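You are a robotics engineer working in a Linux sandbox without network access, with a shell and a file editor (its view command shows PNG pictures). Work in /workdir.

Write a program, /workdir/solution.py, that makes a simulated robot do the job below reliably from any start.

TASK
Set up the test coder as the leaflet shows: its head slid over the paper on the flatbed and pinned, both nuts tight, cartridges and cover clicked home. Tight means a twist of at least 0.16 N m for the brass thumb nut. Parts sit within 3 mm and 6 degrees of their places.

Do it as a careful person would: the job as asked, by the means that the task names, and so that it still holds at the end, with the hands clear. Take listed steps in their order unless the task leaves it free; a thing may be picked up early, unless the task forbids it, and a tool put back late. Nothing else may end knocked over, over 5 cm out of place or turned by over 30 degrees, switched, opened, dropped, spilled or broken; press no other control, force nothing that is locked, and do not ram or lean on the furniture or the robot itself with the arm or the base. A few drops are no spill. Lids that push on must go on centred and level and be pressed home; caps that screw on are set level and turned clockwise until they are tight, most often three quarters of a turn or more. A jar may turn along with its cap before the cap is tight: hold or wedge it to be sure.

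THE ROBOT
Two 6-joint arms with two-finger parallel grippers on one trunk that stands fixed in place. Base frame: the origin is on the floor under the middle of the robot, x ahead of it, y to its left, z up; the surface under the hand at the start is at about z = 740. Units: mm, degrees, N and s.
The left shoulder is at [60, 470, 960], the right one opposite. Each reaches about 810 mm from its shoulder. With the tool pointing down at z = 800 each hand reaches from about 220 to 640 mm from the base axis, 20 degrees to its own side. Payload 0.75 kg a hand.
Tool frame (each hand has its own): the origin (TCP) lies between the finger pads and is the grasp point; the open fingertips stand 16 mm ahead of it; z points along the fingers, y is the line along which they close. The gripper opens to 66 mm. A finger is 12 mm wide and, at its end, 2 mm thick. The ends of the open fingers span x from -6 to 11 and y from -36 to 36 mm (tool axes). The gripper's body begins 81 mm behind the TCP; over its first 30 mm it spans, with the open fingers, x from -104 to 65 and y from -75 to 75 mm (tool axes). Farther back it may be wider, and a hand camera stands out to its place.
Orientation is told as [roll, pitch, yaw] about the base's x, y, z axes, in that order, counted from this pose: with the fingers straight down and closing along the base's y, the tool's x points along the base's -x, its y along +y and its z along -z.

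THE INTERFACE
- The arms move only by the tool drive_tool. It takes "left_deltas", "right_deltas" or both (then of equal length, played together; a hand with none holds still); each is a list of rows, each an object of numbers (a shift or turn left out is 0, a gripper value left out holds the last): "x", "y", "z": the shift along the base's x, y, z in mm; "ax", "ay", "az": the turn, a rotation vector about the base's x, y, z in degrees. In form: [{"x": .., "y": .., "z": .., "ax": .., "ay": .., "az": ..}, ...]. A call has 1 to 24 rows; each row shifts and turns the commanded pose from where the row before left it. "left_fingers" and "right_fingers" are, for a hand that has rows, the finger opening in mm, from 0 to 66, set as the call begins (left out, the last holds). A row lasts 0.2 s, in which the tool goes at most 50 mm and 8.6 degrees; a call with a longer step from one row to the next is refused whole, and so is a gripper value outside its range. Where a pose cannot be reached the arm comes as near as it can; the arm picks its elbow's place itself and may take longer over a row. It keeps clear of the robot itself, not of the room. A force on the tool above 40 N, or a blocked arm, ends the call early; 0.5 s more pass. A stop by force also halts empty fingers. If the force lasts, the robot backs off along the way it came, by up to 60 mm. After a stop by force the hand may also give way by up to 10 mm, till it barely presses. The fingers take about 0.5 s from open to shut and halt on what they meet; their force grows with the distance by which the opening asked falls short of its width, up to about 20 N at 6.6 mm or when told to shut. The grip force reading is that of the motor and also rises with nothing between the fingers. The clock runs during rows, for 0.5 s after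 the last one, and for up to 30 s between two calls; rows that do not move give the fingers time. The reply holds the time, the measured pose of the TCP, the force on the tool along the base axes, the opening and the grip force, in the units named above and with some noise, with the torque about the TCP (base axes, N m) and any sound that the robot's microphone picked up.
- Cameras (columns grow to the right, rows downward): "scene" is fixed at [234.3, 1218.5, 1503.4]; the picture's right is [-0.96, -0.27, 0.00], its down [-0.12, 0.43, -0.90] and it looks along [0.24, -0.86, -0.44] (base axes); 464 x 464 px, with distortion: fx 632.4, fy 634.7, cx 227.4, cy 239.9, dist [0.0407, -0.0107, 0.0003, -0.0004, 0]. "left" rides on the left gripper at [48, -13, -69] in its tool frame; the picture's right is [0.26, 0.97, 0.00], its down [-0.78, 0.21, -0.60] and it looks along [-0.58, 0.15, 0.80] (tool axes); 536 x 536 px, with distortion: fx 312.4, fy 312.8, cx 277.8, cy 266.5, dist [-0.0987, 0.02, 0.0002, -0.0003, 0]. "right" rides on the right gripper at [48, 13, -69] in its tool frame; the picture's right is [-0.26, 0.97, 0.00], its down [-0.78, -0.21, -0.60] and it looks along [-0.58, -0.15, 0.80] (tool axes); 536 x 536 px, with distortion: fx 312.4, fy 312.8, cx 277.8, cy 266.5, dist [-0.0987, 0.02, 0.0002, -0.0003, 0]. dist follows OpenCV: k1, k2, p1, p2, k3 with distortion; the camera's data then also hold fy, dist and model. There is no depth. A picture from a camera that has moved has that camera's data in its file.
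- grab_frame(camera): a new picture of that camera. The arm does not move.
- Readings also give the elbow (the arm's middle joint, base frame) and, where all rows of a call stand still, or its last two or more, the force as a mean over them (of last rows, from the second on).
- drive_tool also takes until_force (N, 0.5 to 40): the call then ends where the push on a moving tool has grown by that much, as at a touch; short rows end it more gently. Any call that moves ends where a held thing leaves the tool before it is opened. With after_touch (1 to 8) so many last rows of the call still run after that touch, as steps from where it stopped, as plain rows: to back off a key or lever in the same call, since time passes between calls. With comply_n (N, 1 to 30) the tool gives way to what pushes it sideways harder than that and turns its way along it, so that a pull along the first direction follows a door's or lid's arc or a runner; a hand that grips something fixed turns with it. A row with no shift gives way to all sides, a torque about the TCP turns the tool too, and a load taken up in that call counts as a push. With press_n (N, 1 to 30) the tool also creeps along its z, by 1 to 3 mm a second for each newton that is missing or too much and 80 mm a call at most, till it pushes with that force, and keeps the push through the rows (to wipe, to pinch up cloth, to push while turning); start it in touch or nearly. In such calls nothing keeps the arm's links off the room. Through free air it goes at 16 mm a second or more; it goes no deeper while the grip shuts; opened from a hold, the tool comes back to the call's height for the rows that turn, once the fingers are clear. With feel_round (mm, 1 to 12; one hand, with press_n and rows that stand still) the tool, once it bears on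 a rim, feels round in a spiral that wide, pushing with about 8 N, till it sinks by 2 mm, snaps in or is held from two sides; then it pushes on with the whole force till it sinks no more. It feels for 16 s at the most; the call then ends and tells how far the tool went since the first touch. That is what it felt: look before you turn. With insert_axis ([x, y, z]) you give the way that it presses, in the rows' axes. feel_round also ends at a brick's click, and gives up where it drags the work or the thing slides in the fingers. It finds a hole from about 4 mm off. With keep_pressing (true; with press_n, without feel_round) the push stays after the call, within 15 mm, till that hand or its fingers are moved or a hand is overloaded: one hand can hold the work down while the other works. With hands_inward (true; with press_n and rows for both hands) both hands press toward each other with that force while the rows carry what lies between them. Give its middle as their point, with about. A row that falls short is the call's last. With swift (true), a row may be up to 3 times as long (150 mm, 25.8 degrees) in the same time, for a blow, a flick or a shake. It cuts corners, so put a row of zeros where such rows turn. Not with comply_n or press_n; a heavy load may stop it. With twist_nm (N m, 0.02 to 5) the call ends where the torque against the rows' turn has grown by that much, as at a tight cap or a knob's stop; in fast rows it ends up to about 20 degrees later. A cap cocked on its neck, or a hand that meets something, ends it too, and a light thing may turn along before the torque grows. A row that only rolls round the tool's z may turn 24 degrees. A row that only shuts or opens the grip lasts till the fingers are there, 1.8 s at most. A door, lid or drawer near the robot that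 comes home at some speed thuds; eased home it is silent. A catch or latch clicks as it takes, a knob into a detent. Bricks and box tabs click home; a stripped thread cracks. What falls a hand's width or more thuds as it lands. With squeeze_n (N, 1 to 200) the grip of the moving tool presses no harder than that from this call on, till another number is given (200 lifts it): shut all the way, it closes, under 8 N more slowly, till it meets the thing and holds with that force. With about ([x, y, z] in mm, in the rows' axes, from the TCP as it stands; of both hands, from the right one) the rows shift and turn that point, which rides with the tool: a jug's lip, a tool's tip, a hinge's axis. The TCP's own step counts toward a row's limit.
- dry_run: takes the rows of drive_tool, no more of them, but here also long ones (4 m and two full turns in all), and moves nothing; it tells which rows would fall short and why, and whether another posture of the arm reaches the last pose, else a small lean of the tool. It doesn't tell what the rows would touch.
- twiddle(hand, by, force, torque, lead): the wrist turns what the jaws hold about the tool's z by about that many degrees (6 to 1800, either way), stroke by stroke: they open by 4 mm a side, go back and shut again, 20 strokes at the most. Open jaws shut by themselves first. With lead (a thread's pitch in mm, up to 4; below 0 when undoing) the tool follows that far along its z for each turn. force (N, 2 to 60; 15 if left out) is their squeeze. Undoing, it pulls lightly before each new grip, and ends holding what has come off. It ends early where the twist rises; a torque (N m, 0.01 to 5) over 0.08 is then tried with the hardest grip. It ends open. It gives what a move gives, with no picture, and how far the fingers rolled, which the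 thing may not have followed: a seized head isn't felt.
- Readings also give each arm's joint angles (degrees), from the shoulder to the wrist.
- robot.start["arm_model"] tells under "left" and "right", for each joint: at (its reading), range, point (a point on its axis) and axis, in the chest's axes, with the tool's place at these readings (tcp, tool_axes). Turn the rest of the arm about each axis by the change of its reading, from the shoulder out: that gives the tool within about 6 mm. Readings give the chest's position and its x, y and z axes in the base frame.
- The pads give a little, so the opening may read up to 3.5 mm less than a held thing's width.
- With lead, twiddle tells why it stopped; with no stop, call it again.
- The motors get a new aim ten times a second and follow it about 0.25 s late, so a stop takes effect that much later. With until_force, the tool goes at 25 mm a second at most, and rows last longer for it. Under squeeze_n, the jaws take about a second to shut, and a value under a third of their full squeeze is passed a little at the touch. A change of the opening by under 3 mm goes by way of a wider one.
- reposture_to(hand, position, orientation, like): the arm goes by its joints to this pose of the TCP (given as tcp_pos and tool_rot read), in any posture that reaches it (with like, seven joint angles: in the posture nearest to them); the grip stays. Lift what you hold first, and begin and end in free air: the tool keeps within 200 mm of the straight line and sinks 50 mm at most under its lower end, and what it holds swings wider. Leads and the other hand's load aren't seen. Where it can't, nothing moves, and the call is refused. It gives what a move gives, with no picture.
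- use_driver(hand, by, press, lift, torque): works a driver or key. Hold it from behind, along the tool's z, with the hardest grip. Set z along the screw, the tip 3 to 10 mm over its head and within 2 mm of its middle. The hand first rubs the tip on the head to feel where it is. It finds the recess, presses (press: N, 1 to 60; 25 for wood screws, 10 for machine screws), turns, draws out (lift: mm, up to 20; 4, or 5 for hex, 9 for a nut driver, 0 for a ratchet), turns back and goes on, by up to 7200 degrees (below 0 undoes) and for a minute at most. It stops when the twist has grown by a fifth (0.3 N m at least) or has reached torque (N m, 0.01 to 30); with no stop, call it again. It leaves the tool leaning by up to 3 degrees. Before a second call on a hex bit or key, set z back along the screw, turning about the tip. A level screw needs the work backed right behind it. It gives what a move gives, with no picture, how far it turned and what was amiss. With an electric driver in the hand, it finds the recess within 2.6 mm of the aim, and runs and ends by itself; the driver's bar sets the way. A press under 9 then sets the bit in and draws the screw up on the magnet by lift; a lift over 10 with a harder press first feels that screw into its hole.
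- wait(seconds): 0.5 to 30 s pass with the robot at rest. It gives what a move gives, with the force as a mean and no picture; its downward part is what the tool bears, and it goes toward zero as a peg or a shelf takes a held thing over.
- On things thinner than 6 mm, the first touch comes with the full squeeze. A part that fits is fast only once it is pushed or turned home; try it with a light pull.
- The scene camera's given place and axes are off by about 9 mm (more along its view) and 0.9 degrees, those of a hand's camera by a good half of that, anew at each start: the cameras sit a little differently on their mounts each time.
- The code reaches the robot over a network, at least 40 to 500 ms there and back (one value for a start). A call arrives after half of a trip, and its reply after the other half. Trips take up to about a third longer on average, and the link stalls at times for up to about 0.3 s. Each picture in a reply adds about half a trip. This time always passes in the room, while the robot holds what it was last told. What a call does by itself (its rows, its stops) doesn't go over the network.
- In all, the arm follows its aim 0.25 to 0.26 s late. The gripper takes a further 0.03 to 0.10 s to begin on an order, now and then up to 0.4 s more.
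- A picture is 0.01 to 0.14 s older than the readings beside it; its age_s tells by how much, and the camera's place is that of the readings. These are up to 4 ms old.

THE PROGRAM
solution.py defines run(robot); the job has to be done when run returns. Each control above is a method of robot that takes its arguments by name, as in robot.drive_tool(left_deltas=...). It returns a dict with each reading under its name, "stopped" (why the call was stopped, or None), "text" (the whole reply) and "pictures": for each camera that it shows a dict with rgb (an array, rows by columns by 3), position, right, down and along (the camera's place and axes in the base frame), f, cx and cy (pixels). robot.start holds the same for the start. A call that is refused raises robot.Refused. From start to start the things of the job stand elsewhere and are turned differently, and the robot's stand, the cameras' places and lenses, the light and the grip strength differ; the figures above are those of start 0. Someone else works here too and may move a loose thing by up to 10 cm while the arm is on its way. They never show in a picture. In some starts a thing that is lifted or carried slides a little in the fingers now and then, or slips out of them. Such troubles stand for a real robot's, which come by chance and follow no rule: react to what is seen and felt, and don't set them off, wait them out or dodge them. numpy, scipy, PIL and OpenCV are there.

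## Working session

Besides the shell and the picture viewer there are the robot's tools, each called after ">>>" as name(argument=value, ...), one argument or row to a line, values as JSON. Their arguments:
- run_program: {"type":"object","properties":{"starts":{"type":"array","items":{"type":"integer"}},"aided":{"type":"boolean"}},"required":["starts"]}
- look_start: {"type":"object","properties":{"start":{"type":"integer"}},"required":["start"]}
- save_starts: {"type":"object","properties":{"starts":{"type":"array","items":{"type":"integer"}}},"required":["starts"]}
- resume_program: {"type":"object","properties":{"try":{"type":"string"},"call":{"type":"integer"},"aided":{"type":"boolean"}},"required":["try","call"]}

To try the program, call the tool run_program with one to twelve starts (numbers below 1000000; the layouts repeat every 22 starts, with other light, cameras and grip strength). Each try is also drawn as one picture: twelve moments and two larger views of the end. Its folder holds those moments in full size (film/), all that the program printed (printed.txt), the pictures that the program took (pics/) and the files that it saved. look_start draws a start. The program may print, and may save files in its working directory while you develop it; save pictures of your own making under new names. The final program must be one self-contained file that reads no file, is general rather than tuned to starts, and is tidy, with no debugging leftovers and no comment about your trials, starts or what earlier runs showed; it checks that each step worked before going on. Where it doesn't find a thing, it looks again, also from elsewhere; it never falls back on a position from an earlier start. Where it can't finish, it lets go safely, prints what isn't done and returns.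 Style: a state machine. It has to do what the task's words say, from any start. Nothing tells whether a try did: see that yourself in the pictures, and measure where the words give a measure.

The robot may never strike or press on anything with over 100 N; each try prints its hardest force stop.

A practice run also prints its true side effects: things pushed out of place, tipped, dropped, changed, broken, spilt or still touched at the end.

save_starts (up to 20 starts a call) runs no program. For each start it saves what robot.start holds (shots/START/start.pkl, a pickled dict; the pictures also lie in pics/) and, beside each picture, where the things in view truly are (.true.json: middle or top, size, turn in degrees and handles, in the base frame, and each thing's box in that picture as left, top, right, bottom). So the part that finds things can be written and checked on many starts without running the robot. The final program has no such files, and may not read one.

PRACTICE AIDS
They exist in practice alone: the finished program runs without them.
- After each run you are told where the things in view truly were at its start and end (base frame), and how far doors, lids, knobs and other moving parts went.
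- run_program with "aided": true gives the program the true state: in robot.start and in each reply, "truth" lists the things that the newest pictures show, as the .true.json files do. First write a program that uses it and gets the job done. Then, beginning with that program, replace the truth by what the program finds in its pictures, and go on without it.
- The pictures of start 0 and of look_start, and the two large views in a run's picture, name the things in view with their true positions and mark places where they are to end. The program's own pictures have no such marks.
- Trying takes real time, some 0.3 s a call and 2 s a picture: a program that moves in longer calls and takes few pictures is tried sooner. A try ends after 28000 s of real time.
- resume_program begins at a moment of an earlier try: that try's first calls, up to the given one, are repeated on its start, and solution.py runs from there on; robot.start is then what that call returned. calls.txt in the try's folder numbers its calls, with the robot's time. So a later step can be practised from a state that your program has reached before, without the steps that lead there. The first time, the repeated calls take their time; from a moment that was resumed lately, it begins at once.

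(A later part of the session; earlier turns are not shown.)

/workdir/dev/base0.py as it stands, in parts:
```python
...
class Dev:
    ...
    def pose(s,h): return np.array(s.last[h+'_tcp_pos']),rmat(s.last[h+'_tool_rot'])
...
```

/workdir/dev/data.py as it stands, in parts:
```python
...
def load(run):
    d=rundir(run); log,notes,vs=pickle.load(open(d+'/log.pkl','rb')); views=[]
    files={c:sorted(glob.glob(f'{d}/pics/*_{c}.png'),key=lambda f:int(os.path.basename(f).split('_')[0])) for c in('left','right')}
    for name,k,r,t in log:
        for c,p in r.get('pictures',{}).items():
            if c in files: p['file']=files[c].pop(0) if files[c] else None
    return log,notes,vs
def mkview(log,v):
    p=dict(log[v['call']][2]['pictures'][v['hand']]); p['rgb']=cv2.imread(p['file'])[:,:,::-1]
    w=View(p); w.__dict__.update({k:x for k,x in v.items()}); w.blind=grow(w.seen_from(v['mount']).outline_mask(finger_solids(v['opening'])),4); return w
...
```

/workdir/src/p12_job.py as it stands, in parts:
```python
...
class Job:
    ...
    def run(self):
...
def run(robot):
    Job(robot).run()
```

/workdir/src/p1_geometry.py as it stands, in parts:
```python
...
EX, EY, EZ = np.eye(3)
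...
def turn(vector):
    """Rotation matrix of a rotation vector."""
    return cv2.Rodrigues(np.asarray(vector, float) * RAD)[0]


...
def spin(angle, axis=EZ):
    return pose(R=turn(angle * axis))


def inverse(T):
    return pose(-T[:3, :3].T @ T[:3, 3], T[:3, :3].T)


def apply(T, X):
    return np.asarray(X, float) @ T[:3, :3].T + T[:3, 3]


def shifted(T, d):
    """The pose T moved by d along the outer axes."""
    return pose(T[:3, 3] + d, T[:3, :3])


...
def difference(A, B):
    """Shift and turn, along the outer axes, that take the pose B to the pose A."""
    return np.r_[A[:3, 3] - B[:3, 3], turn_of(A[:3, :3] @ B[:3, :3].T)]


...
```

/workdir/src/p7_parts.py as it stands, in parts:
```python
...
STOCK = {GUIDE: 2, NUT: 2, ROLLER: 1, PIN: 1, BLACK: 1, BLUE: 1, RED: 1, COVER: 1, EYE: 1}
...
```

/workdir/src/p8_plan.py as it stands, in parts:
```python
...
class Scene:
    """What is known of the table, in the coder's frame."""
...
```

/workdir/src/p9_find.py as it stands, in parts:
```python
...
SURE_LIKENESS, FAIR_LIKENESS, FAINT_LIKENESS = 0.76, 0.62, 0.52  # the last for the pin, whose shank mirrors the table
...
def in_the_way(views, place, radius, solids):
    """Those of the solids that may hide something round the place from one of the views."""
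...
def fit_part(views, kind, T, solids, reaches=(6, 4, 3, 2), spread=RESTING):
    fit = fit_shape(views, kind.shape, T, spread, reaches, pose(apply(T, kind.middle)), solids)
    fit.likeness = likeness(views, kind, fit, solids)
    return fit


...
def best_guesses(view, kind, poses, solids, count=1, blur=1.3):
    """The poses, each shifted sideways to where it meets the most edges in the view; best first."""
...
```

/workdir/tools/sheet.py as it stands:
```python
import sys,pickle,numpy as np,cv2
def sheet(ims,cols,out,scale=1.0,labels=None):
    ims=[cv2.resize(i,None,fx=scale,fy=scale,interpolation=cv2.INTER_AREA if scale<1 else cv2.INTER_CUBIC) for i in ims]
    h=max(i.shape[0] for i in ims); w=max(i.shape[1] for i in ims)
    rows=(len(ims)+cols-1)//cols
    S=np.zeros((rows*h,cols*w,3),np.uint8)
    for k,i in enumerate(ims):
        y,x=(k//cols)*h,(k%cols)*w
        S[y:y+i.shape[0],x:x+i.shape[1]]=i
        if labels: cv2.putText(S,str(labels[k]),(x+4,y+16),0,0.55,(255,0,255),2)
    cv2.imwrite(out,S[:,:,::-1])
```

```bash
cd /workdir; cat src/p11_handling.py
```

```text
from p10_hand import *  # local
# ---------------------------------------------------------------------------------------------
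# Taking, setting down and fitting parts.
# ---------------------------------------------------------------------------------------------


DRAG, SLANT, SLANT_REACH = 80.0, 4.5, 2.3
STROKE, SEATING_TWIST, HELD_PULL = 300.0, 0.1, 8.0
NUT_TWISTS = (0.27, 0.25, 0.23, 0.21)  # readings to reach, try by try; the wrist's friction adds 0.05 to the twist
DIAGONALS = unit([(0.8, 1, 0), (-0.8, -1, 0), (-0.8, 1, 0), (0.8, -1, 0)])
SPIRAL = np.array([turn(52 * k * EZ)[:, 0] * (0.6 + 0.16 * k) * (k < 17) for k in range(1, 18)])


class Missing(Trouble):
    """A part is not where it was thought to be."""

    def __init__(self, part, place, complaint="is not where it was"):
        super().__init__("the " + part.kind.name + " " + complaint)
        self.part, self.place = part, place


class Handler(Hand):
    def __init__(self, robot, name, scene):
        super().__init__(robot, name, scene)
        self.width = 0.0

    def grasp(self):
        return Grasp(inverse(self.part.pose), self.width, is_rough=self.grip.is_rough)

    def send(self, *rows, **options):
        """Plays the rows, and then makes sure that a held part is still between the fingers."""
        is_played = super().send(*rows, **options)
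        if self.part is not None and self.opening < max(self.width - 7, self.width / 3):
            part, self.part = self.part, None
            raise Missing(part, apply(self.tool, part.middle))
        return is_played

    def room_at(self, tool, opening, part):
        q = self.joints(tool)
        return self.scene.obstacles(part).room(self, q[None], opening, None, FINE)[0] if np.isfinite(q).all() else -np.inf

    def line_up(self, part, move):
        """Goes over a part and looks at it. Gives the corrected grasp pose, or None if the move no longer fits."""
        before = part.pose
        self.travel(self.joints(shifted(move.tool, move.way)), move.opening)
        if self.misses(self.look(), part):
            raise Missing(part, part.middle)
        goal = part.pose @ inverse(before) @ move.tool
        needed = min(0.5, self.room_at(move.tool, move.opening, part) - 0.7)
        is_near = (np.linalg.norm(apply(goal, PINCH) - apply(move.tool, PINCH)) < 7
                   and angle_between(goal[:3, 1], move.tool[:3, 1]) < 12)
        return goal if is_near and self.room_at(goal, move.opening, part) > needed else None

    def take_hold(self, part, move, goal):
        """Comes down round a part and shuts the fingers on it."""
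        is_tight = min(self.room_at(goal, move.opening, part), (move.opening - move.grasp.width) / 4) < 2.6
        self.glide(shifted(goal, 0.3 * move.way))
        self.glide(shifted(goal, (0.17 if is_tight else 0.1) * move.way), 5.0)
        if is_tight:
            self.glide(shifted(goal, 0.07 * move.way), 2.0)
        self.glide(goal, 3.0, free=False)
        say('  pick miss3', self.miss(goal), 'tight' * bool(is_tight), self.force)  # dev
        for tolerance in (1.0, 1.8, 1.8):
            if self.miss(goal)[2] > tolerance:
                self.glide(goal, 2.0, free=self.miss(goal)[2] > 1.8)
                say('  pick miss4', self.miss(goal), self.force)  # dev
        off = (inverse(goal) @ self.tool @ np.r_[PINCH, 1])[:3] - PINCH
        self.set_fingers(0)
        say('  body gap %.1f' % self.body_gaps_after(np.zeros(3)))  # dev
        self.is_hemmed_in = move.grasp.is_rough and self.body_gaps_after(np.zeros(3)) < HEMMED_IN
        width, gripped = move.grasp.width, self.opening
        say('  shut', round(self.opening, 1), 'of', width)  # dev
        if not width - 6 < gripped < width + (12 if move.grasp.is_rough else 4):
            self.set_fingers(move.opening)
            self.leave(move.way)
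            if gripped < 2:
                raise Missing(part, part.middle)
            raise Trouble("the " + part.kind.name + " did not come squarely between the fingers")
        self.part, self.grip, self.width, self.held_share, part.holder = part, move.grasp, width, 0.0, self
        part.pose = shifted(inverse(move.grasp.pose), -off * (1, 0, 1))

    def lift(self, move):
        """Lifts the gripped part and sees how it lies between the fingers."""
        if not move.grasp.is_rough:
            self.fit_held(self.snap())
        if move.grasp.is_rough or self.part.is_lodged:
            self.leave(HOVER * EZ if self.part.is_lodged else move.way)
        else:
            self.withdraw()
        self.part.is_lodged = False
        self.look()

    def drag(self, move):
        """Draws the gripped part low along the rail toward the hand's side and lets go. Tells whether that way is free."""
        height, way = self.tool[2, 3], -self.side * DRAG * EY
        self.work_free(move.way)
        if self.rooms_after(np.outer(np.linspace(0.2, 1, 5), way)).min() < 0:
            return False
        self.glide(shifted(self.tool, way), 4.0)
        self.touch_down(raised(self.tool, height + 1 - self.tool[2, 3]))
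        say('  DRAGGED', self.offset(move.place), self.force)  # dev
        self.let_go(shifted(move.place, self.offset(move.place) * (1, 1, 0)))
        self.withdraw()
        return True

    def over(self, place, height):
        """The tool pose that holds the part this far above a place."""
        return raised(place, height) @ inverse(self.part.pose)

    def offset(self, place):
        """Where the held part's foot is, from a place."""
        return (self.tool @ self.part.pose)[:3, 3] - place[:3, 3]

    def touch_down(self, goal):
        """Lowers the held part to a tool pose, and goes on where the joints stick short of it."""
        for _ in range(3):
            self.glide(goal, 2.5, free=False)
            if self.is_blocked or self.tool[2, 3] < goal[2, 3] + 3:
                return

    def let_go(self, T):
        part, self.part = self.part, None
        part.pose, part.holder = T, None
        self.set_fingers(max(self.opening, self.width) + LET_GO)

    def set_down(self, move):
        self.travel(self.joints(self.over(move.place, 30)))
        self.look()
        self.glide(self.over(move.place, 6))
        self.touch_down(self.over(move.place, -1))
        say('  set down', self.offset(move.place))  # dev
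        spot = (self.tool @ self.part.pose @ np.r_[self.part.kind.middle, 1])[:3]
        rest = self.part.kind.resting(move.place[:3, :3])
        self.let_go(shifted(rest, (*spot[:2], ground(apply(move.place, self.part.kind.middle)))))
        self.withdraw()

    def height(self, place):
        return self.offset(place)[2]

    def bear_down(self, depth, force, sideways=np.zeros((1, 3))):
        """Lowers the held part, then keeps that force on it while it goes along the sideways shifts."""
        down = np.outer((0.4, 0.8, 1, 1), depth * -EZ if np.isscalar(depth) else depth)
        forces = force * np.r_[0, 0, 0.5, np.ones(1 + len(sideways))]
        self.rub(self.part.pose[:3, 3], np.vstack([down, down[-1] + sideways]), forces)

    def come_down(self, place, lead):
        """Brings the held part to just above where it would touch, with a last look on the way."""
        self.glide(self.over(place, lead + 10), 5.0)
        self.look()
        self.glide(self.over(place, lead + 5.5), 4.0)
        self.glide(self.over(place, lead + 3), 3.0)

    def enter(self, place, lead, way=None):
        """Feels for the opening with the held part and tells whether its foot went in.

        It goes round in a spiral, or it leans one way and slides that way until its lower edge catches.
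        """
        start = place if way is None else displaced(place, np.r_[-SLANT_REACH * way, SLANT * np.cross(EZ, way)])
        self.come_down(start, lead)
        miss = self.offset(start) - lead * EZ  # dev
        self.bear_down((lead - 0.7) * EZ - self.offset(start), 3.0,
                       SPIRAL if way is None else np.outer(np.linspace(0.8, 2 * SLANT_REACH + 1.5, 7), way))
        say('  TRY', self.part.kind.name, way, 'miss', miss, 'slid', self.offset(place) - lead * EZ, self.force[2])  # dev
        for _ in range(3):
            if self.is_blocked or self.height(place) < lead - 4.5:
                break
            self.bear_down(self.offset(place) * (-0.5, -0.5, 0) - 2.5 * EZ, 2.5)
            say('    pushed', self.offset(place) - lead * EZ, self.force[2])  # dev
        return self.height(place) < lead - (4.5 if self.is_blocked else 3.0)

    def lift_off(self, place, height):
        self.glide(raised(self.tool, height - self.height(place)), 5.0, free=False)

    def press_home(self, place, clicks):
        """Presses the entered part down to its place and tells whether it got there."""
        if self.height(place) > 7:
            self.glide(self.over(place, 3), 3.0, free=False)
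        for attempt, force in enumerate((6, 10, 14, 18, 22) if clicks else (4, 5, 7, 9, 12)):
            is_high = self.height(place) > (5 if clicks or attempt == 0 else 0)
            self.bear_down(np.clip(self.height(place) + 0.5, 0, 4), force, SPIRAL if is_high else np.zeros((1, 3)))
            say('  PRESS', force, self.offset(place), self.force[2], self.has_clicked)  # dev
            if self.has_clicked if clicks else self.height(place) < 1.2 and self.is_blocked:
                return True
        return False

    def fit(self, seat, place):
        """Puts the held part into its seat and lets go of it; a nut is only started on its thread."""
        self.travel(self.joints(self.over(place, seat.lead + 15)))
        self.look()
        self.has_clicked = False
        for way in (None, *DIAGONALS[:2], None, *DIAGONALS[2:], None):
            if (self.start_thread(place, seat.lead) if seat.kind is NUT
                    else self.enter(place, seat.lead, way) and self.press_home(place, seat.clicks)):
                self.part.seat = seat
                self.ease()
                self.let_go(place)
                return
            self.lift_off(place, seat.lead + 15)
        raise Trouble("the " + seat.name + " does not go in")

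    def unwind(self):
        """Rolls the wrist back to where a stroke begins."""
        self.roll(-STROKE / 2 - self.side * self.q[5])

    def start_thread(self, place, lead):
        """Sets the nut on its stud, turns it and tells whether the thread holds against a light pull."""
        self.unwind()
        place = place @ spin(turn_of(inverse(place) @ self.tool @ self.part.pose)[2])
        self.come_down(place, lead)
        self.bear_down((lead - 0.7) * EZ - self.offset(place), 3.0, 0.7 * SPIRAL)
        for _ in range(4):
            if self.is_blocked or self.height(place) < 0:
                break
            self.bear_down(1.2, 3.0)
        say('  NUT on', self.offset(place), self.force)  # dev
        if self.height(place) > lead + 4:
            return False
        self.roll(STROKE)
        height = self.height(place)
        say('  NUT turned', self.offset(place), self.force)  # dev
        self.glide(raised(self.tool, 6), 2.0, free=False)
        say('  NUT pulled', self.offset(place), self.force)  # dev
        return self.height(place) < height + 2 or self.force[2] < -HELD_PULL

    def come_round(self, place, height):
        """Brings the open fingers round a nut with the wrist rolled back, their tips this high over its foot."""
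        def goal(above):
            upright = turn_onto(self.tool[:3, 2], -EZ) @ self.tool[:3, :3]
            return pose(place[:3, 3] + (TIP[2] + height + above) * EZ, upright)

        self.set_fingers(self.width + 16)
        self.glide(goal(12), 5.0, rest=0)
        self.unwind()
        self.look()
        self.glide(goal(4), 4.0)
        self.glide(goal(0), 3.0)
        say('  regrip', self.miss(goal(0), PINCH * EZ), self.force)  # dev
        if not self.settle(goal(0), 1.3, PINCH * EZ):
            raise Trouble("the hand does not come round the nut")

    def nip_up(self):
        """Turns a seated nut on in small steps. Gives the twist that was reached twice."""
        start, twists = apply(self.tool, TIP), [0.0]
        for _ in range(12):
            self.roll(3)
            twists = sorted(twists + [self.twist])
            if twists[-2] > NUT_TWISTS[0] or np.linalg.norm(apply(self.tool, TIP) - start) > 4:
                break
        say('  NIP', np.round(100 * np.array(twists)), apply(self.tool, TIP) - start)  # dev
        return twists[-2]

    def tighten(self, nut):
        """Turns a started nut stroke by stroke until it is seated, and then until it withstands the twist."""
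        turned, tries = STROKE, 0
        for _ in range(16):
            self.come_round(nut.pose, max(7.5, 12 - turned / 360))
            self.set_fingers(0)
            if abs(self.opening - self.width) > 6:
                raise Missing(nut, nut.middle, "is not between the fingers")
            before = self.q[5]
            is_free = self.roll(STROKE, ROW_ROLL if turned < 1700 else 12.0, twist_nm=SEATING_TWIST)
            turned += abs(self.q[5] - before)
            say('  STROKE', round(turned), apply(self.tool, TIP[2] * EZ) - nut.pose[:3, 3], 'twist %.2f' % self.twist, round(self.opening, 1), str(self.reply['stopped'])[:60])  # dev
            is_seated = not is_free and self.opening > self.width - 6
            if is_seated and self.nip_up() > NUT_TWISTS[min(tries, len(NUT_TWISTS) - 1)]:
                self.set_fingers(self.width + 16)
                self.withdraw()
                return
            tries += is_seated
        raise Trouble("the nut does not come tight")

    def check_seated(self, part):
        """Looks whether a part that was let go lies home; if it is stuck higher, it counts as loose again."""
        seat, views = part.seat, []
        for _ in range(2):
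            self.withdraw()
            views.append(self.look())
            fit, excess = fit_seated(views, seat, part.pose, self.scene.coder().solids + self.screens(part))
            say('  SEATED %.2f %.0f excess %.1f' % (fit.share, fit.expected, excess))  # dev
            if fit.share > 0.55 and excess < 2.3:
                return
        if fit.share < 0.35 and fit.expected > 40:
            raise Missing(part, part.middle)
        if excess > 2.3:
            part.pose, part.seat, part.is_lodged = fit.pose, None, True
            raise Trouble("the " + seat.name + " is not home")

    def rake(self, part, move):
        """Lowers the upright roller behind a part and draws that along, as far as the hand goes freely."""
        def drawn():
            return self.miss(self.over(move.place, 0), apply(self.part.pose, RAKE_TIP)) @ move.way

        self.travel(self.joints(self.over(move.place, RAKE_HOVER)))
        self.look()
        descent = [(0, height, pace) for height, pace in ((RAKE_HOVER, 5.0), (15, 8.0), (0, 3.0), (0, 3.0))]
        stroke = [(share * RAKE_STROKE, 0, 2.0) for share in (0.12, 0.3, 0.5, 0.75, 1)]
        for length, height, pace in descent + stroke:
            self.glide(self.over(shifted(move.place, length * move.way), height), pace)
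            say('  RAKED', length, height, self.miss(self.over(move.place, 0), apply(self.part.pose, RAKE_TIP)), self.force)  # dev
            if self.reply["stopped"] or length > 0 and drawn() < length - RAKE_GAP:
                break
        back = np.clip(drawn(), 0, 2 * RAKE_GAP)
        part.pose = shifted(part.pose, max(drawn() - back, 0) * move.way)
        self.glide(shifted(self.tool, -back * move.way), 2.0, free=False)
        self.leave(RAKE_HOVER * EZ)

    def measure_head(self, view):
        """Finds how far along its rail the head stands."""
        scene = self.scene
        fit = fit_shape([view], scene.head, pose((0, scene.head_y, 0)), (0.3, 10, 0.3, 0.1, 0.1, 0.1), (16, 10, 6, 4, 3, 2),
                        pose((HOLDER_X, scene.head_y, HOLDER_TOP)), scene.frame.solids + self.screens())
        say('   head %.2f %.0f' % (fit.share, fit.expected), to_vector(fit.pose))  # dev
        if fit.share > 0.5 and fit.expected > 30:
            scene.head_y = fit.pose[1, 3]
        return fit.share > 0.5 and fit.expected > 30

    def slide_head(self, move, target):
        """Grips the head and slides it along its rail."""
        scene, start = self.scene, self.scene.head_y
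        self.travel(self.joints(shifted(move.tool, move.way)), move.opening)
        self.measure_head(self.look())
        goal = shifted(move.tool, (scene.head_y - start) * EY)
        self.glide(shifted(goal, 0.2 * move.way))
        self.glide(goal, 4.0, free=False)
        self.set_fingers(0)
        say('  shut', round(self.opening, 1), 'of', move.grasp.width, self.miss(goal))  # dev
        gripped_at, lead = self.tool[1, 3] - scene.head_y, 0.0
        for _ in range(6):
            way = target - scene.head_y
            if abs(way) < 0.5:
                break
            self.glide(shifted(goal, (target - start + lead * np.sign(way)) * EY), 8.0 if abs(way) > 8 else 1.0, free=False)
            scene.head_y = self.tool[1, 3] - gripped_at
            lead += (target - scene.head_y) * np.sign(way)
            say('  slid', round(scene.head_y, 2), 'lead', round(lead, 1), self.force, self.reply.get('sound'), self.reply['stopped'])  # dev
        self.set_fingers(move.opening)
        self.withdraw()
        self.measure_head(self.look(with_head=False))
```

```bash
cd /workdir; cat src/p12_job.py
```

```text
from p11_handling import *  # local
# ---------------------------------------------------------------------------------------------
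# The job, as a state machine. Each state is a method that returns the next state.
# ---------------------------------------------------------------------------------------------

REGRASP_COST, ROUGH_COST, BARELY_HELD, STRANDED, HOPELESS = 3.0, 4.0, 11.0, 12.0, 34.0
MOST_TROUBLES, MOST_RESTINGS, MOST_SLIDES, MOST_RAKINGS = 8, 8, 10, 3
HEAD_ASIDE = 45.0  # where the head leaves room for raking, well short of its place
WITHIN_REACH = np.array([(170.0, 780.0), (-720.0, 740.0)])
HEAD_GRIPS = (((RAIL_X, 0, 116), EX, 40, 0.5), ((HOLDER_X, 31, 60), EX, 49), ((HOLDER_X, -31, 60), EX, 49),
              ((HOLDER_X, RING_Y, 60), EX, 29))
HEAD_GRASPS = [grasp for grip in HEAD_GRIPS for grasp in grasps_round(*grip) if grasp.pose[2, 2] < -0.3]


def cells_of(area, pitch):
    """Points just above the table or the flatbed, all over an area."""
    cells = grid(*(np.arange(low, high + 1, pitch) for low, high in area), [12])
    return cells + np.outer(ground(cells), EZ)


class Job:
    def __init__(self, robot):
        self.robot, self.scene = robot, Scene()
        self.hands = [Handler(robot, name, self.scene) for name in ("left", "right")]
        self.hands[0].other, self.hands[1].other = self.hands[::-1]
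        self.seat, self.part, self.move = SEATS[0], None, NO_MOVE
        self.is_direct, self.stance = False, None
        self.lost_at = None
        self.stranded, self.raked, self.rakings_left = None, None, MOST_RAKINGS
        self.unchecked = [seat for seat in SEATS if seat.is_on_head]
        self.tried = []
        self.troubles, self.restings, self.slides = (collections.Counter() for _ in range(3))

    def run(self):
        state = self.survey
        while state is not None:
            say('STATE', state.__name__, 'cpu %.0f' % time.process_time())  # dev
            try:
                state = state()
            except (Trouble, self.robot.Refused) as trouble:
                say('TROUBLE', trouble)  # dev
                state = self.after(trouble, state)

    def after(self, trouble, state):
        """The state that follows a trouble."""
        if isinstance(trouble, Missing):
            self.forget(trouble.part, trouble.place)
        self.troubles[self.seat] += 1
        if self.troubles[self.seat] <= MOST_TROUBLES and state != self.survey:
            return self.recover
        print("Giving up:", trouble)
        return {self.give_up: self.release, self.release: self.report}.get(state, self.give_up)

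    def forget(self, part, place):
        self.scene.parts.remove(part)
        self.lost_at = place

    def survey(self):
        """Finds the coder, calibrates both arms against it and finds the loose parts."""
        scene, left = self.scene, self.hands[0]
        views = {hand: [hand.view_of(self.robot.start["pictures"][hand.name])] for hand in self.hands}
        for hand in self.hands:
            hand.find_own_mount(views[hand])
        if not left.find_coder(views[left][0]):
            for posture in left.outlooks(330)[::7]:
                left.travel(posture, OPEN)
                if left.find_coder(left.snap()):
                    break
            else:
                raise Trouble("the coder is not to be seen")
        scene.is_found = True
        left.other.calibration.place(left.calibration.base)
        scene.reach = WITHIN_REACH + left.calibration.base[:2, 3:]
        cells = cells_of(scene.reach + ((70, -40), (80, -60)), 33)
        need = np.full(len(cells), 2.0)
        for hand in self.hands:
            for view in itertools.islice(hand.look_round(cells, need), 6):
                views[hand].append(view)
                if scene.leaflet is None and len(views[hand]) > 3:
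                    leaflet, match = find_leaflet(views[hand], scene.coder())
                    scene.leaflet = leaflet if match > 0.6 else None
            hand.set_fingers(24)
            views[hand].append(hand.look())
            hand.find_own_mount(views[hand])
            for view in views[hand]:
                view.pose = hand.calibration.tool(view.q) @ hand.calibration.mount
            hand.table_tone[:] = table_tone(views[hand], cells - 11 * EZ, scene.coder().solids + scene.solids())
        views = views[left] + views[left.other]
        scene.table = table_extent(views, scene, scene.reach)
        scene.parts.append(Part(ROLLER, ROLLER_IN_RACK))
        find_parts(views, scene, scene.table)
        say('table', scene.table.ravel(), 'leaflet', None if scene.leaflet is None else to_vector(scene.leaflet), [(p.kind.name, p.middle) for p in scene.parts])  # dev
        return self.choose if len(scene.parts) == len(SEATS) else self.take_stock

    def sweep(self, area, pitch, height):
        """Yields the views taken so far of an area, by the nearer hand first, and notes the parts that they show."""
        cells, views = cells_of(area, pitch), []
        middle, need = cells.mean(0), np.full(len(cells), 2.5)
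        for hand in sorted(self.hands, key=lambda each: each.side * apply(inverse(each.calibration.base), middle)[1]):
            for view in itertools.islice(hand.look_round(cells, need, height), 6):
                views.append(view)
                if len(views) > 1:
                    find_parts(views[-4:], self.scene, area, witnesses=2)
                yield views
        find_parts(views, self.scene, area)
        yield views

    def take_stock(self):
        """Looks closer for parts that the survey did not show, so that the hands keep clear of them from the start."""
        for _ in self.sweep(self.scene.table, 33, 230):
            if len(self.scene.parts) == len(SEATS):
                break
        say('STOCK', len(self.scene.parts), self.scene.parts[-1].kind.name, self.scene.parts[-1].middle)  # dev
        return self.choose

    def open_seats(self):
        parts = [self.scene.part_in(seat) for seat in SEATS]
        return [seat for seat, part in zip(SEATS, parts) if part is None or part.needs_turning]

    def choose(self):
        """Goes on with the first of the leaflet's steps that is not done."""
        scene = self.scene
        if not self.open_seats():
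            return self.inspect
        self.seat = self.open_seats()[0]
        if self.raked is not None:
            self.forget(self.raked, self.raked.middle)
            self.raked = None
        if self.lost_at is not None:
            return self.search
        for nut in scene.loose(NUT) if self.seat.kind is NUT and scene.part_in(self.seat) is None else ():
            if np.linalg.norm(difference(nut.pose, self.seat.pose) * (1, 1, 0.3, 0.2, 0.2, 0)) < 5:
                nut.seat, nut.pose = self.seat, self.seat.pose
        if scene.part_in(self.seat) is not None:
            return self.tighten
        if self.restings[self.seat] + self.troubles[self.seat] >= MOST_RESTINGS - 2:
            self.stranded = None
        elif self.seat.kind is ROLLER and self.rakings_left and self.stranded is None:
            return self.size_up
        if self.seat.kind is PIN and abs(scene.head_y) > 1:
            return self.look_ahead if self.unchecked else self.slide
        return self.fetch if scene.loose(self.seat.kind) else self.search

    def search(self):
        """Looks for a missing part: where it was lost first, then all over the table, then wherever the hands reach."""
        scene, count = self.scene, len(self.scene.parts)
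        areas = [(scene.table, 33, 300), (scene.table, 33, 230), (scene.reach, 33, 300)]
        if self.lost_at is not None:
            middle = np.clip(self.lost_at[:2], *scene.table.T)
            areas.insert(0, (np.clip(middle + [[-140], [140]], *scene.table.T).T, 16, 220))
        self.lost_at = None

        def is_over():
            return len(scene.parts) > count and (scene.loose(self.seat.kind) or scene.part_in(self.seat))

        for area, pitch, height in areas:
            for views in self.sweep(area, pitch, height):
                if is_over():
                    say('found', [(p.kind.name, p.middle, p.pose[2, 2]) for p in scene.parts[count:]])  # dev
                    return self.choose
            find_lodged(views, scene, self.seat)
            for find in (find_on_bed, find_tumbled):
                if not is_over():
                    find(views, scene, self.seat.kind, area)
            if is_over():
                say('found late', [(p.kind.name, p.middle, p.pose[2, 2]) for p in scene.parts[count:]])  # dev
                return self.choose
        self.troubles[self.seat] += MOST_TROUBLES // 2
        raise Trouble("the " + self.seat.name + " is not to be found")

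    def moves_onward(self, hand, part, grasps):
        """For each grasp, the move that seats a part; or the move that rakes with it, while another lies stranded."""
        scene = self.scene.with_head_at(0) if abs(self.scene.head_y) > 1 and self.seat.is_on_head else self.scene
        if self.stranded is not None:
            return rake_moves(hand, scene, self.stranded, grasps)
        return seat_moves(hand, scene.obstacles(part), scene.place_of(self.seat), self.seat, grasps)

    def ways_to_seat(self, part):
        moves = [move for hand in self.hands for move in self.moves_onward(hand, part, part.kind.grasps)]
        if cheapest(moves).cost == np.inf:
            raise Trouble("there is no way to fit the " + self.seat.name)
        return [move for move in moves if move.cost < np.inf]

    def ways_to_take(self, part, scene):
        """The moves that can take a part: true grasps, or else one rough grasp. What failed before costs more."""
        obstacles = scene.obstacles(part)
        moves = [move for hand in self.hands for move in pick_moves(hand, obstacles, part.kind, part.pose, part.kind.grasps)]
        moves = [move for move in moves if move.cost < np.inf]
        for move, tool in itertools.product(moves, self.tried):
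            move.cost += 2.0 * (np.linalg.norm(difference(move.tool, tool) * (0.5, 0.5, 0.5, 1, 1, 1)) < 15)
        if cheapest(moves).cost > 2 * ROUGH_COST:
            rough = cheapest([rough_move(hand, obstacles, part, len(self.tried)) for hand in self.hands])
            if rough.cost + ROUGH_COST < min(cheapest(moves).cost, HOPELESS):
                return [rough]
        return moves

    def best_way_to_take(self, part, may_fit):
        """The cost of a part up to its seat, whether it gets there without a rest, and the move to take it with."""
        moves, onward = self.ways_to_take(part, self.scene), self.ways_to_seat(part)
        detour = REGRASP_COST * (1 + self.restings[self.seat])
        if not moves or moves[0].grasp.is_rough:
            return cheapest(moves).cost + ROUGH_COST + 2 * detour, False, cheapest(moves)
        then = {(way.hand, way.grasp): way.cost for way in onward if may_fit}
        options = [(move.cost + then.get((move.hand, move.grasp), np.inf), True, move) for move in moves]
        if min(option[0] for option in options) > cheapest(onward).cost + cheapest(moves).cost + detour:
            relay = Relay(self.scene, self.scene.lasting_obstacles(part), part.kind, onward)
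            for margin in (5, np.inf):
                for move in sorted(moves, key=lambda move: move.cost)[:70]:
                    if move.cost + detour + relay.then.min() < min(option[0] for option in options):
                        options.append((move.cost + detour + relay.estimate(move.hand, move.grasp, margin), False, move))
                if min(option[0] for option in options) < np.inf:
                    break
        return min(options, key=lambda option: option[0])

    def size_up(self):
        """While the roller is still loose, looks for a part that no hand can take but the roller can rake in."""
        def raking_cost(part, setting):
            return min(cheapest(rake_moves(hand, setting, part, ROLLER.grasps)).cost for hand in self.hands)

        def is_stranded(part):
            return (all(cheapest(self.ways_to_take(part, each)).cost > STRANDED for each in (scene.with_head_at(0), scene))
                    and any(raking_cost(part, each) < np.inf for each in (cleared, scene)))

        scene, cleared = self.scene, self.scene.with_head_at(HEAD_ASIDE)
        parts = [part for kind in (BLACK, BLUE, RED, COVER, EYE) for part in scene.loose(kind)]
        stranded = next(filter(is_stranded, parts), None)
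        say('STRANDED', stranded and (stranded.kind.name, stranded.middle))  # dev
        if stranded is not None and scene.head_y > HEAD_ASIDE + 5:
            if raking_cost(stranded, cleared) < raking_cost(stranded, scene) - 1:
                return self.make_way
        self.stranded, self.rakings_left = stranded, 0 if stranded is None else self.rakings_left - 1
        return self.choose

    def make_way(self):
        """Shifts the head out of the raking hand's way."""
        return self.slide(HEAD_ASIDE)

    def rake(self):
        """Draws the stranded part into reach with the held roller. Once that is laid down, the part is looked for anew."""
        self.raked, self.stranded, self.is_direct = self.stranded, None, False
        say('RAKE cost %.1f' % self.move.cost, 'q', self.move.hand.joints(self.move.tool), 'axle', self.move.place[:3, 1] * 100)  # dev
        self.move.hand.rake(self.raked, self.move)
        return self.rest

    def look_ahead(self):
        """Before the head is slid, moves out a part that it would then put out of reach."""
        scene, self.seat = self.scene, self.unchecked[0]
        for part in scene.loose(self.seat.kind) if self.restings[self.seat] + self.troubles[self.seat] < 3 else ():
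            later = cheapest(self.ways_to_take(part, scene.with_head_at(0))).cost
            if later > 10 and cheapest(self.ways_to_take(part, scene)).cost < later - 2:
                return self.fetch
        self.unchecked.pop(0)
        return self.choose

    def fetch(self):
        """Grips a part for the seat at hand."""
        may_fit = not self.seat.is_on_head or abs(self.scene.head_y) <= 1 or not self.scene.loose(PIN)
        for _ in range(4):
            (cost, self.is_direct, self.move), self.part = min(
                ((self.best_way_to_take(part, may_fit), part) for part in self.scene.in_line_for(self.seat)),
                key=lambda option: option[0][0])
            if cost == np.inf or self.restings[self.seat] > MOST_RESTINGS:
                self.troubles[self.seat] += MOST_TROUBLES // 2
                raise Missing(self.part, self.part.middle, "cannot be taken where it seems to lie")
            say('FETCH', self.seat.kind.name, self.move.hand.name, 'cost %.1f %.1f' % (cost, self.move.cost), 'rough' if self.move.grasp.is_rough else 'direct' if self.is_direct else 'staged', 'width', self.move.grasp.width, 'lean %.0f' % angle_between(self.move.tool[:3, 2], -EZ), self.part.middle, getattr(self.move, 'trial', ''))  # dev
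            self.tried.append(self.move.tool)
            goal = self.move.hand.line_up(self.part, self.move)
            if goal is not None:
                self.stance = self.part.kind.resting(self.part.pose[:3, :3]) if self.move.grasp.is_rough else None
                self.move.hand.take_hold(self.part, self.move, goal)
                return self.lift
            self.tried.pop()
        raise Trouble("the " + self.seat.name + " does not lie as it seemed to")

    def lift(self):
        """Lifts the gripped part; one that is barely held is only dragged to where it can be taken more surely."""
        if self.move.grasp.is_rough and self.move.cost > BARELY_HELD and self.move.hand.drag(self.move):
            self.restings[self.seat] += 1
            return self.choose
        self.move.hand.lift(self.move)
        return self.carry

    def carry(self):
        """Decides where the held part goes: to its seat, or to a place where it can be taken anew."""
        hand = self.part.holder
        for grasp in (hand.grasp(), hand.grip) if self.is_direct else ():
            (self.move,) = self.moves_onward(hand, self.part, [grasp])
            if self.move.cost < np.inf:
                return self.fit if self.stranded is None else self.rake
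        return self.rest

    def resting_move(self, hand, onward):
        for stance in [None] if self.stance is None else [self.stance, raised(self.stance, 4)]:
            relay = Relay(self.scene, self.scene.lasting_obstacles(), hand.part.kind, onward, stance)
            move = cheapest([relay.best_move(hand, grasp) for grasp in (hand.grasp(), hand.grip)])
            if move.cost < np.inf:
                return move
        raise Trouble("there is nowhere to set the " + hand.part.kind.name + " down")

    def rest(self):
        """Sets the held part down."""
        hand = self.part.holder
        self.move = self.resting_move(hand, self.ways_to_seat(self.part))
        say('REST cost %.1f' % self.move.cost, to_vector(self.move.place), 'lean %.0f' % angle_between(self.move.tool[:3, 2], -EZ))  # dev
        self.restings[self.seat] += 1
        hand.set_down(self.move)
        return self.choose

    def fit(self):
        """Seats the held part. Should that fail, it is set down and taken anew."""
        say('FIT', self.seat.kind.name, 'cost %.1f' % self.move.cost, 'lean %.0f' % angle_between(self.move.tool[:3, 2], -EZ), 'q', self.move.hand.joints(self.move.tool))  # dev
        hand, self.is_direct = self.move.hand, False
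        hand.fit(self.seat, self.move.place)
        self.tried.clear()
        if self.seat.clicks:
            hand.withdraw()
        elif not self.part.needs_turning:
            hand.check_seated(self.part)
        return self.choose

    def tighten(self):
        nut = self.scene.part_in(self.seat)
        hand = min(self.hands, key=lambda each: np.linalg.norm(apply(each.tool, TIP) - nut.middle))
        off = np.linalg.norm((apply(hand.tool, TIP) - nut.middle) * (1, 1, 0.2))
        if off > 15 or angle_between(hand.tool[:3, 2], -EZ) > 10:
            move = cheapest(self.ways_to_seat(nut))
            hand, hand.width = move.hand, move.grasp.width
            hand.travel(hand.joints(raised(move.tool, HOVER)), OPEN)
        hand.tighten(nut)
        nut.needs_turning = False
        return self.choose

    def slide(self, end=0.0):
        """Slides the head toward its place over the paper, or another end, as far as one grip allows."""
        scene, start = self.scene, self.scene.head_y
        self.slides[self.seat] += 1
        for share in (1, 0.6, 0.35) if self.slides[self.seat] <= MOST_SLIDES else ():
            target = start + share * (end - start)
            move = cheapest([head_move(hand, scene, target, grasp) for hand in self.hands for grasp in HEAD_GRASPS])
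            if move.cost < (7 if share == 1 else np.inf):
                say('SLIDE', move.hand.name, 'cost %.1f' % move.cost, 'to', target, 'width', move.grasp.width, 'lean %.0f' % angle_between(move.tool[:3, 2], -EZ))  # dev
                move.hand.slide_head(move, target)
                return self.choose
        self.troubles[self.seat] += MOST_TROUBLES
        raise Trouble("the head cannot be slid over the paper")

    def recover(self):
        """Gets the hands into free air after a trouble."""
        for hand in self.hands:
            if not hand.is_parked:
                if hand.part is None:
                    hand.set_fingers(hand.opening + LET_GO)
                if apply(hand.tool, TIP)[2] < CARRIAGE_TOP + HOVER:
                    hand.withdraw()
                if self.seat.kind is PIN:
                    hand.measure_head(hand.look(with_head=False))
        return self.choose if all(hand.part is None for hand in self.hands) else self.carry

    def inspect(self):
        """Looks the finished coder over; a part that has left its seat is looked for and fitted again."""
        scene, hand = self.scene, min(self.hands, key=lambda each: each.is_parked)
        parts = [part for part in scene.parts if part.kind in (ROLLER, PIN, COVER, EYE)]
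        tops = np.array([apply(part.pose, (part.kind.height + 3) * EZ) for part in parts])
        views = list(itertools.islice(hand.look_round(tops, np.full(len(tops), 2.0), 260), 2))
        for part in parts:
            fit, _ = fit_seated(views, part.seat, part.pose, scene.coder().solids + scene.solids(part))
            say('  INSPECT', part.kind.name, '%.2f %.0f excess %.1f' % (fit.share, fit.expected, _))  # dev
            if fit.share < 0.3 and fit.expected > 40:
                raise Missing(part, part.middle)
        return self.finish

    def finish(self):
        for hand in self.hands:
            hand.park()
        return self.report

    def give_up(self):
        """Sets down what is held and takes the hands away."""
        for hand in self.hands:
            if hand.part is not None:
                hand.set_down(self.resting_move(hand, [Move(0.0, hand, grasp=hand.grip)]))
            elif not hand.is_parked and self.scene.is_found:
                hand.set_fingers(hand.opening + LET_GO)
                hand.withdraw()
        return self.finish() if self.scene.is_found else self.report

    def release(self):
        """Where a held part cannot be carried anywhere, lowers it onto what lies below and lets go of it."""
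        for hand in self.hands:
            if hand.part is not None:
                drops = np.arange(0, 300, 2.0)
                is_down = (hand.rooms_after(np.outer(drops, -EZ)) < 1) | (drops == drops[-1])
                hand.glide(raised(hand.tool, -drops[is_down.argmax()]), 3.0, free=False)
                hand.let_go(hand.tool @ hand.part.pose)
        return self.give_up()

    def report(self):
        undone = [seat.name for seat in self.open_seats()] + ["head over the paper"] * int(abs(self.scene.head_y) > 3)
        print("Not done: " + ", ".join(undone) if undone else "The coder is set up.")


def run(robot):
    Job(robot).run()
```

```bash
cd /workdir; ls runs | tail -12; d=runs/046_start2094; ls $d; grep -n "sees roller\|set down\|REST\|FETCH\|TROUBLE\|RAKE cost\|found\|on bed\|held MOVED" $d/say.txt | sed -n 8,60p | cut -c1-200; cat dev/data.py
```

```text
044_start1042
044_start1043
044_start1044
045_start1038
046_start1038
046_start2006
046_start2028
046_start2050
046_start2072
046_start2094
046_start2116
046_start2138
calls.txt
film
film.png
log.pkl
pics
printed.txt
say.txt
solution.py
180:[292]   set down [ 0.3 -1.3 -0.8]
183:[294] FETCH roller left cost 11.8 5.7 direct width 22 lean 38 [-82.3 131.9  33.9] 
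185:[297]    sees roller 0.25 0.26 109 [ 1.2 -2.   0.   0.  -0.   3. ]
186:[297] TROUBLE the roller is not where it was
197:[314]    on bed 21 ('0.69 0.69 426', array([-50.6, 194.4,  22.8,   0. ,   0. , 122.9]))
198:[314] found late [('roller', array([-50.6, 194.4,  33.8]), np.float64(0.9999998135341297))]
201:[314] FETCH roller left cost 11.8 6.4 direct width 22 lean 45 [-50.6 194.4  33.8] 
203:[317]    sees roller 0.76 0.79 94 [ 5.1  3.1  0.  -0.   0.1 -0.3]
213:[326] RAKE cost 5.4 q [  43.    64.    36.8  -21.4   32.3 -155.9] axle [-8.7  4.3 99.5]
225:[341] REST cost 4.9 [-56.6 133.3  22.9   0.    0.  120. ] lean 45
227:[347]   set down [-0.8  0.4  0.3]
232:[353] found [('black cartridge', array([205.9, 183.2,  29.9]), np.float64(0.9999995589247477))]
238:[353] FETCH roller right cost 1.5 0.8 direct width 22 lean 8 [-57.4 133.6  33.9] 
240:[357]    sees roller 0.46 0.47 155 [ 2.7 -1.5 -0.   0.  -0.   0.5]
241:[357] TROUBLE the roller is not where it was
254:[380]    on bed 22 ('0.54 0.55 454', array([-60.9, 128.9,  22.9,  -0. ,  -0. , 120.7]))
267:[397] found [('roller', array([108.6, 257.5,  11. ]), np.float64(0.9999999999974588))]
270:[397] FETCH roller left cost 26.0 4.0 rough width 22.0 lean 4 [108.6 257.5  11. ] [15.   4.  -2.   8.9  1.  38.5  0.1  0.3]
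272:[399]    sees roller 0.16 0.18 31 [-0.2 -1.2  0.  -0.   0.   2.5]
273:[399] TROUBLE the roller is not where it was
289:[427] found [('roller', array([106.4, 266. ,  11. ]), np.float64(0.999999999931171))]
292:[427] FETCH roller left cost 38.5 16.5 rough width 22.0 lean 8 [106.4 266.   11. ] [-1.8  6.6  3.6 10.6  3.2 38.3 -0.5 -0. ]
294:[430]    sees roller 0.23 0.25 37 [ 2.9 -0.1  0.   0.   0.  -2.8]
295:[430] TROUBLE the roller is not where it was
301:[436] found [('roller', array([  8.8, 236.5,  11. ]), np.float64(0.9999999977230971))]
304:[436] TROUBLE the roller cannot be taken where it seems to lie
import os; os.environ['OPENBLAS_NUM_THREADS']='1'
import sys,glob,pickle,re,time; sys.path[:0]=['/workdir/src','/workdir/dev','/workdir/tools']
for f in sorted(glob.glob('/workdir/src/p*.py'),key=lambda f:int(re.search(r'/p(\d+)_',f).group(1)))[-1:]: exec('from %s import *'%os.path.basename(f)[:-3])
from sheet import sheet
np.set_printoptions(precision=1,suppress=True,linewidth=200)
def rundir(r): return r if r.startswith('/') else '/workdir/runs/'+r
def load(run):
    d=rundir(run); log,notes,vs=pickle.load(open(d+'/log.pkl','rb')); views=[]
    files={c:sorted(glob.glob(f'{d}/pics/*_{c}.png'),key=lambda f:int(os.path.basename(f).split('_')[0])) for c in('left','right')}
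    for name,k,r,t in log:
        for c,p in r.get('pictures',{}).items():
            if c in files: p['file']=files[c].pop(0) if files[c] else None
    return log,notes,vs
def mkview(log,v):
    p=dict(log[v['call']][2]['pictures'][v['hand']]); p['rgb']=cv2.imread(p['file'])[:,:,::-1]
    w=View(p); w.__dict__.update({k:x for k,x in v.items()}); w.blind=grow(w.seen_from(v['mount']).outline_mask(finger_solids(v['opening'])),4); return w
def truths(log):
    T=[]
    for name,k,r,t in log:
        for x in r.get('truth') or []:
            if not any(u['name']==x['name'] and np.linalg.norm(np.subtract(u['centre'],x['centre']))<3 for u in T): T.append(x)
    return T
def survey(run):
    log,notes,vs=load(run); views=[]; lf=None
    for hand,base,mount,cams,leaf in notes:
        lf=leaf
        for v,c in zip([v for v in vs if v['hand']==hand],cams): views.append(mkview(log,{**v,'pose':c,'mount':mount}))
    T=truths(log); H=[t for t in T if t['name']=='coder head'][0]['centre']; M=np.array([H[0]-74,H[1]-147,740.])
    sc=Scene(); sc.leaflet=lf
    return views,sc,[{**t,'p':np.array(t['centre'])-M} for t in T if t['name'] not in('coder head','leaflet')],M
def show(im): return (255*(im/255.)**.75).astype(np.uint8)
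def crop(view,X,mm=45,size=150,shape=None,others=(),col=(0,255,0)):
    c=view.project(np.asarray(X,float)); r=mm*view.focal[0]/((X-view.eye)@view.pose[:3,2]); s=size/(2*r)
    A=np.array([[-s,0,size/2+s*c[0]],[0,-s,size/2+s*c[1]]]); im=cv2.warpAffine(show(view.rgb),A,(size,size),flags=cv2.INTER_CUBIC)
    if shape is not None:
        t=Trace(view,shape,others)
        if len(t.index):
            g,tr=t.search(2)
            for p,a,b in zip(t.pixels@A[:,:2].T+A[:,2],g,tr): cv2.circle(im,tuple(np.round(p*16).astype(int)),12,col if b>0 and abs(a)<1.2 else (255,0,255),-1,cv2.LINE_AA,4)
    return im
SURVEYS=sorted(glob.glob('/workdir/runs/01[01]_*'))
NAMES={'paper guide':GUIDE,'hold-down roller':ROLLER,'lock pin':PIN,'photo eye':EYE,'brass thumb nut':NUT,'print cartridge':BLUE,'head cover':COVER}
def from_truth(t,views=None):
    k=NAMES.get(t['name']); c=t['p']
    if k is None: return None
    if k is ROLLER: return Part(k,ROLLER_IN_RACK)
    if k is BLUE and views:
        X=c+(0,0,30); cols=[v.sample(v.tones,v.project(X[None])[None])[0,0] for v in views if v.shows(v.project(X))]
        if cols:
            r,g,b=np.log(np.median(cols,0)); k=RED if r-g>.25 else BLUE if b-r>.25 else BLACK
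    return Part(k,on_table(c[0],c[1],t['yaw']+(-90 if k in(PIN,COVER) else 90))@k.stances[0])
def tone(views,sc,M):
    cells=grid(np.arange(280,700,15),np.arange(-560,560,15),[741])-M; sol=sc.coder().solids+sc.solids()
    for h in('left','right'):
        S=[v.sample(v.tones,seen_points(v,cells,sol)[1][None])[0] for v in views if v.hand==h and len(seen_points(v,cells,sol)[0])]
        for v in views:
            if v.hand==h: v.table_tone=np.log(np.median(np.vstack(S),0))
```

```bash
cd /workdir; grep -h "on bed" runs/*/say.txt | grep -v None | cut -c1-110 | tail -30; echo; grep -H "sees " runs/04[56]*/say.txt | awk '{for(i=1;i<=NF;i++) if($i ~ /^0\.[0-9][0-9]$/){ if($i<0.66) print; break}}' | cut -c1-150 | head -30; ls runs/046_start2094/pics | wc -l; ls -d runs/*/pics | tail -30 | tr '\n' ' '
```

```text
[553]    on bed 30 ('0.56 0.56 851', array([-61.8, 169.6,  22.7,  -0.3,   0.1,  19.2]))
[553]    on bed 30 ('0.55 0.59 329', array([  5.6,   4.1,  47.3,   0.1, -89.9,   0.1]))
[445]    on bed 50 ('0.79 0.88 396', array([-76.8, 142.3,  22.8,  -0.1,  -0.2, 110. ]))
[314]    on bed 21 ('0.69 0.69 426', array([-50.6, 194.4,  22.8,   0. ,   0. , 122.9]))
[380]    on bed 22 ('0.54 0.55 454', array([-60.9, 128.9,  22.9,  -0. ,  -0. , 120.7]))

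runs/046_start1038/say.txt:[475]    sees blue cartridge 0.64 0.67 86 [ 0.3 -0.3 -0.   0.  -0.   0.3]
runs/046_start2028/say.txt:[288]    sees roller 0.63 0.81 94 [-0.1 -4.5 -0.   0.  -0.  -0.1]
runs/046_start2028/say.txt:[426]    sees black cartridge 0.46 0.47 115 [ 1.1  0.7 -0.   0.  -0.   0.6]
runs/046_start2094/say.txt:[297]    sees roller 0.25 0.26 109 [ 1.2 -2.   0.   0.  -0.   3. ]
runs/046_start2094/say.txt:[357]    sees roller 0.46 0.47 155 [ 2.7 -1.5 -0.   0.  -0.   0.5]
runs/046_start2094/say.txt:[399]    sees roller 0.16 0.18 31 [-0.2 -1.2  0.  -0.   0.   2.5]
runs/046_start2094/say.txt:[430]    sees roller 0.23 0.25 37 [ 2.9 -0.1  0.   0.   0.  -2.8]
runs/046_start2116/say.txt:[379]    sees lock pin 0.00 0.00 90 [0. 0. 0. 0. 0. 0.]
216
runs/002_start1/pics runs/043_start1029/pics runs/044_start1034/pics runs/044_start1035/pics runs/044_start1036/pics runs/044_start1037/pics runs/044_start1038/pics runs/044_start1039/pics runs/044_start1040/pics runs/044_start1041/pics runs/044_start1042/pics runs/044_start1043/pics runs/044_start1044/pics runs/045_start1038/pics runs/046_start1038/pics runs/046_start2006/pics runs/046_start2028/pics runs/046_start2050/pics runs/046_start2072/pics runs/046_start2094/pics runs/046_start2116/pics runs/046_start2138/pics 
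```

```bash
cd /workdir; cat > tools/t_miss.py <<'EOF'
# how far off may a part be believed and still be found in the close look
import sys; sys.path.insert(0,'/workdir/dev')
from data import *
from multiprocessing import Pool
K={k.name:k for k in STOCK}
def wide(view,kind,T,solids):
    fit=fit_part([view],kind,T,solids,(10,6,4,3,2))
    if fit.likeness>SURE_LIKENESS: return fit,fit
    about=pose(apply(T,kind.middle))
    poses=[about@spin(a)@inverse(about)@T for a in (0,-7,7,-14,14)]
    fits=[fit_part([view],kind,G,solids,(8,6,4,3,2)) for G in best_guesses(view,kind,poses,solids,2,2.5)[:4]]
    best=max(fits,key=lambda f:f.likeness,default=fit)
    return fit,(best if best.likeness>fit.likeness+0.08 else fit)
def work(run):
    log,notes,vs=load(run); out=[]; rng=np.random.default_rng(0); sc=Scene()
    for v in vs:
        if 'target' not in v: continue
        w=mkview(log,v); k=K[v['target'][0]]; T=v['target'][1]
        sol=in_the_way([w],apply(T,k.middle),k.radius,sc.frame.solids)
        t=time.process_time(); a,b=wide(w,k,T,sol); t=time.process_time()-t
        s='%s:%d %-16s %.2f -> %.2f exp %.0f moved %s t %.1f |'%(run[-4:],v['call'],k.name,a.likeness,b.likeness,b.expected,difference(b.pose,a.pose)[[0,1,5]],t)
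        for _ in range(4):
            d=turn(rng.uniform(0,360)*EZ)[:,0]*7
            c,e=wide(w,k,shifted(b.pose,d),sol)
            s+=' %.2f/%.0f>%.2f/%.0f'%(c.likeness,np.linalg.norm(difference(c.pose,b.pose)[:3]),e.likeness,np.linalg.norm(difference(e.pose,b.pose)[:3]))
        out.append(s)
    return out
if __name__=='__main__':
    for o in Pool(4).map(work,sys.argv[1:]): print('\n'.join(o))
EOF
nproc; python3 tools/t_miss.py 046_start2094 046_start2028 046_start2116
```

```text
2multiprocessing.pool.RemoteTraceback: 
"""
Traceback (most recent call last):
  File "/workdir/tools/t_miss.py", line 18, in work
    w=mkview(log,v); k=K[v['target'][0]]; T=v['target'][1]
                         ~~~~~~~~~~~^^^
TypeError: 'NoneType' object is not subscriptable
"""

The above exception was the direct cause of the following exception:

Traceback (most recent call last):
  File "/workdir/tools/t_miss.py", line 29, in <module>
    for o in Pool(4).map(work,sys.argv[1:]): print('\n'.join(o))
             ~~~~~~~~~~~^^^^^^^^^^^^^^^^^^^
TypeError: 'NoneType' object is not subscriptable
```

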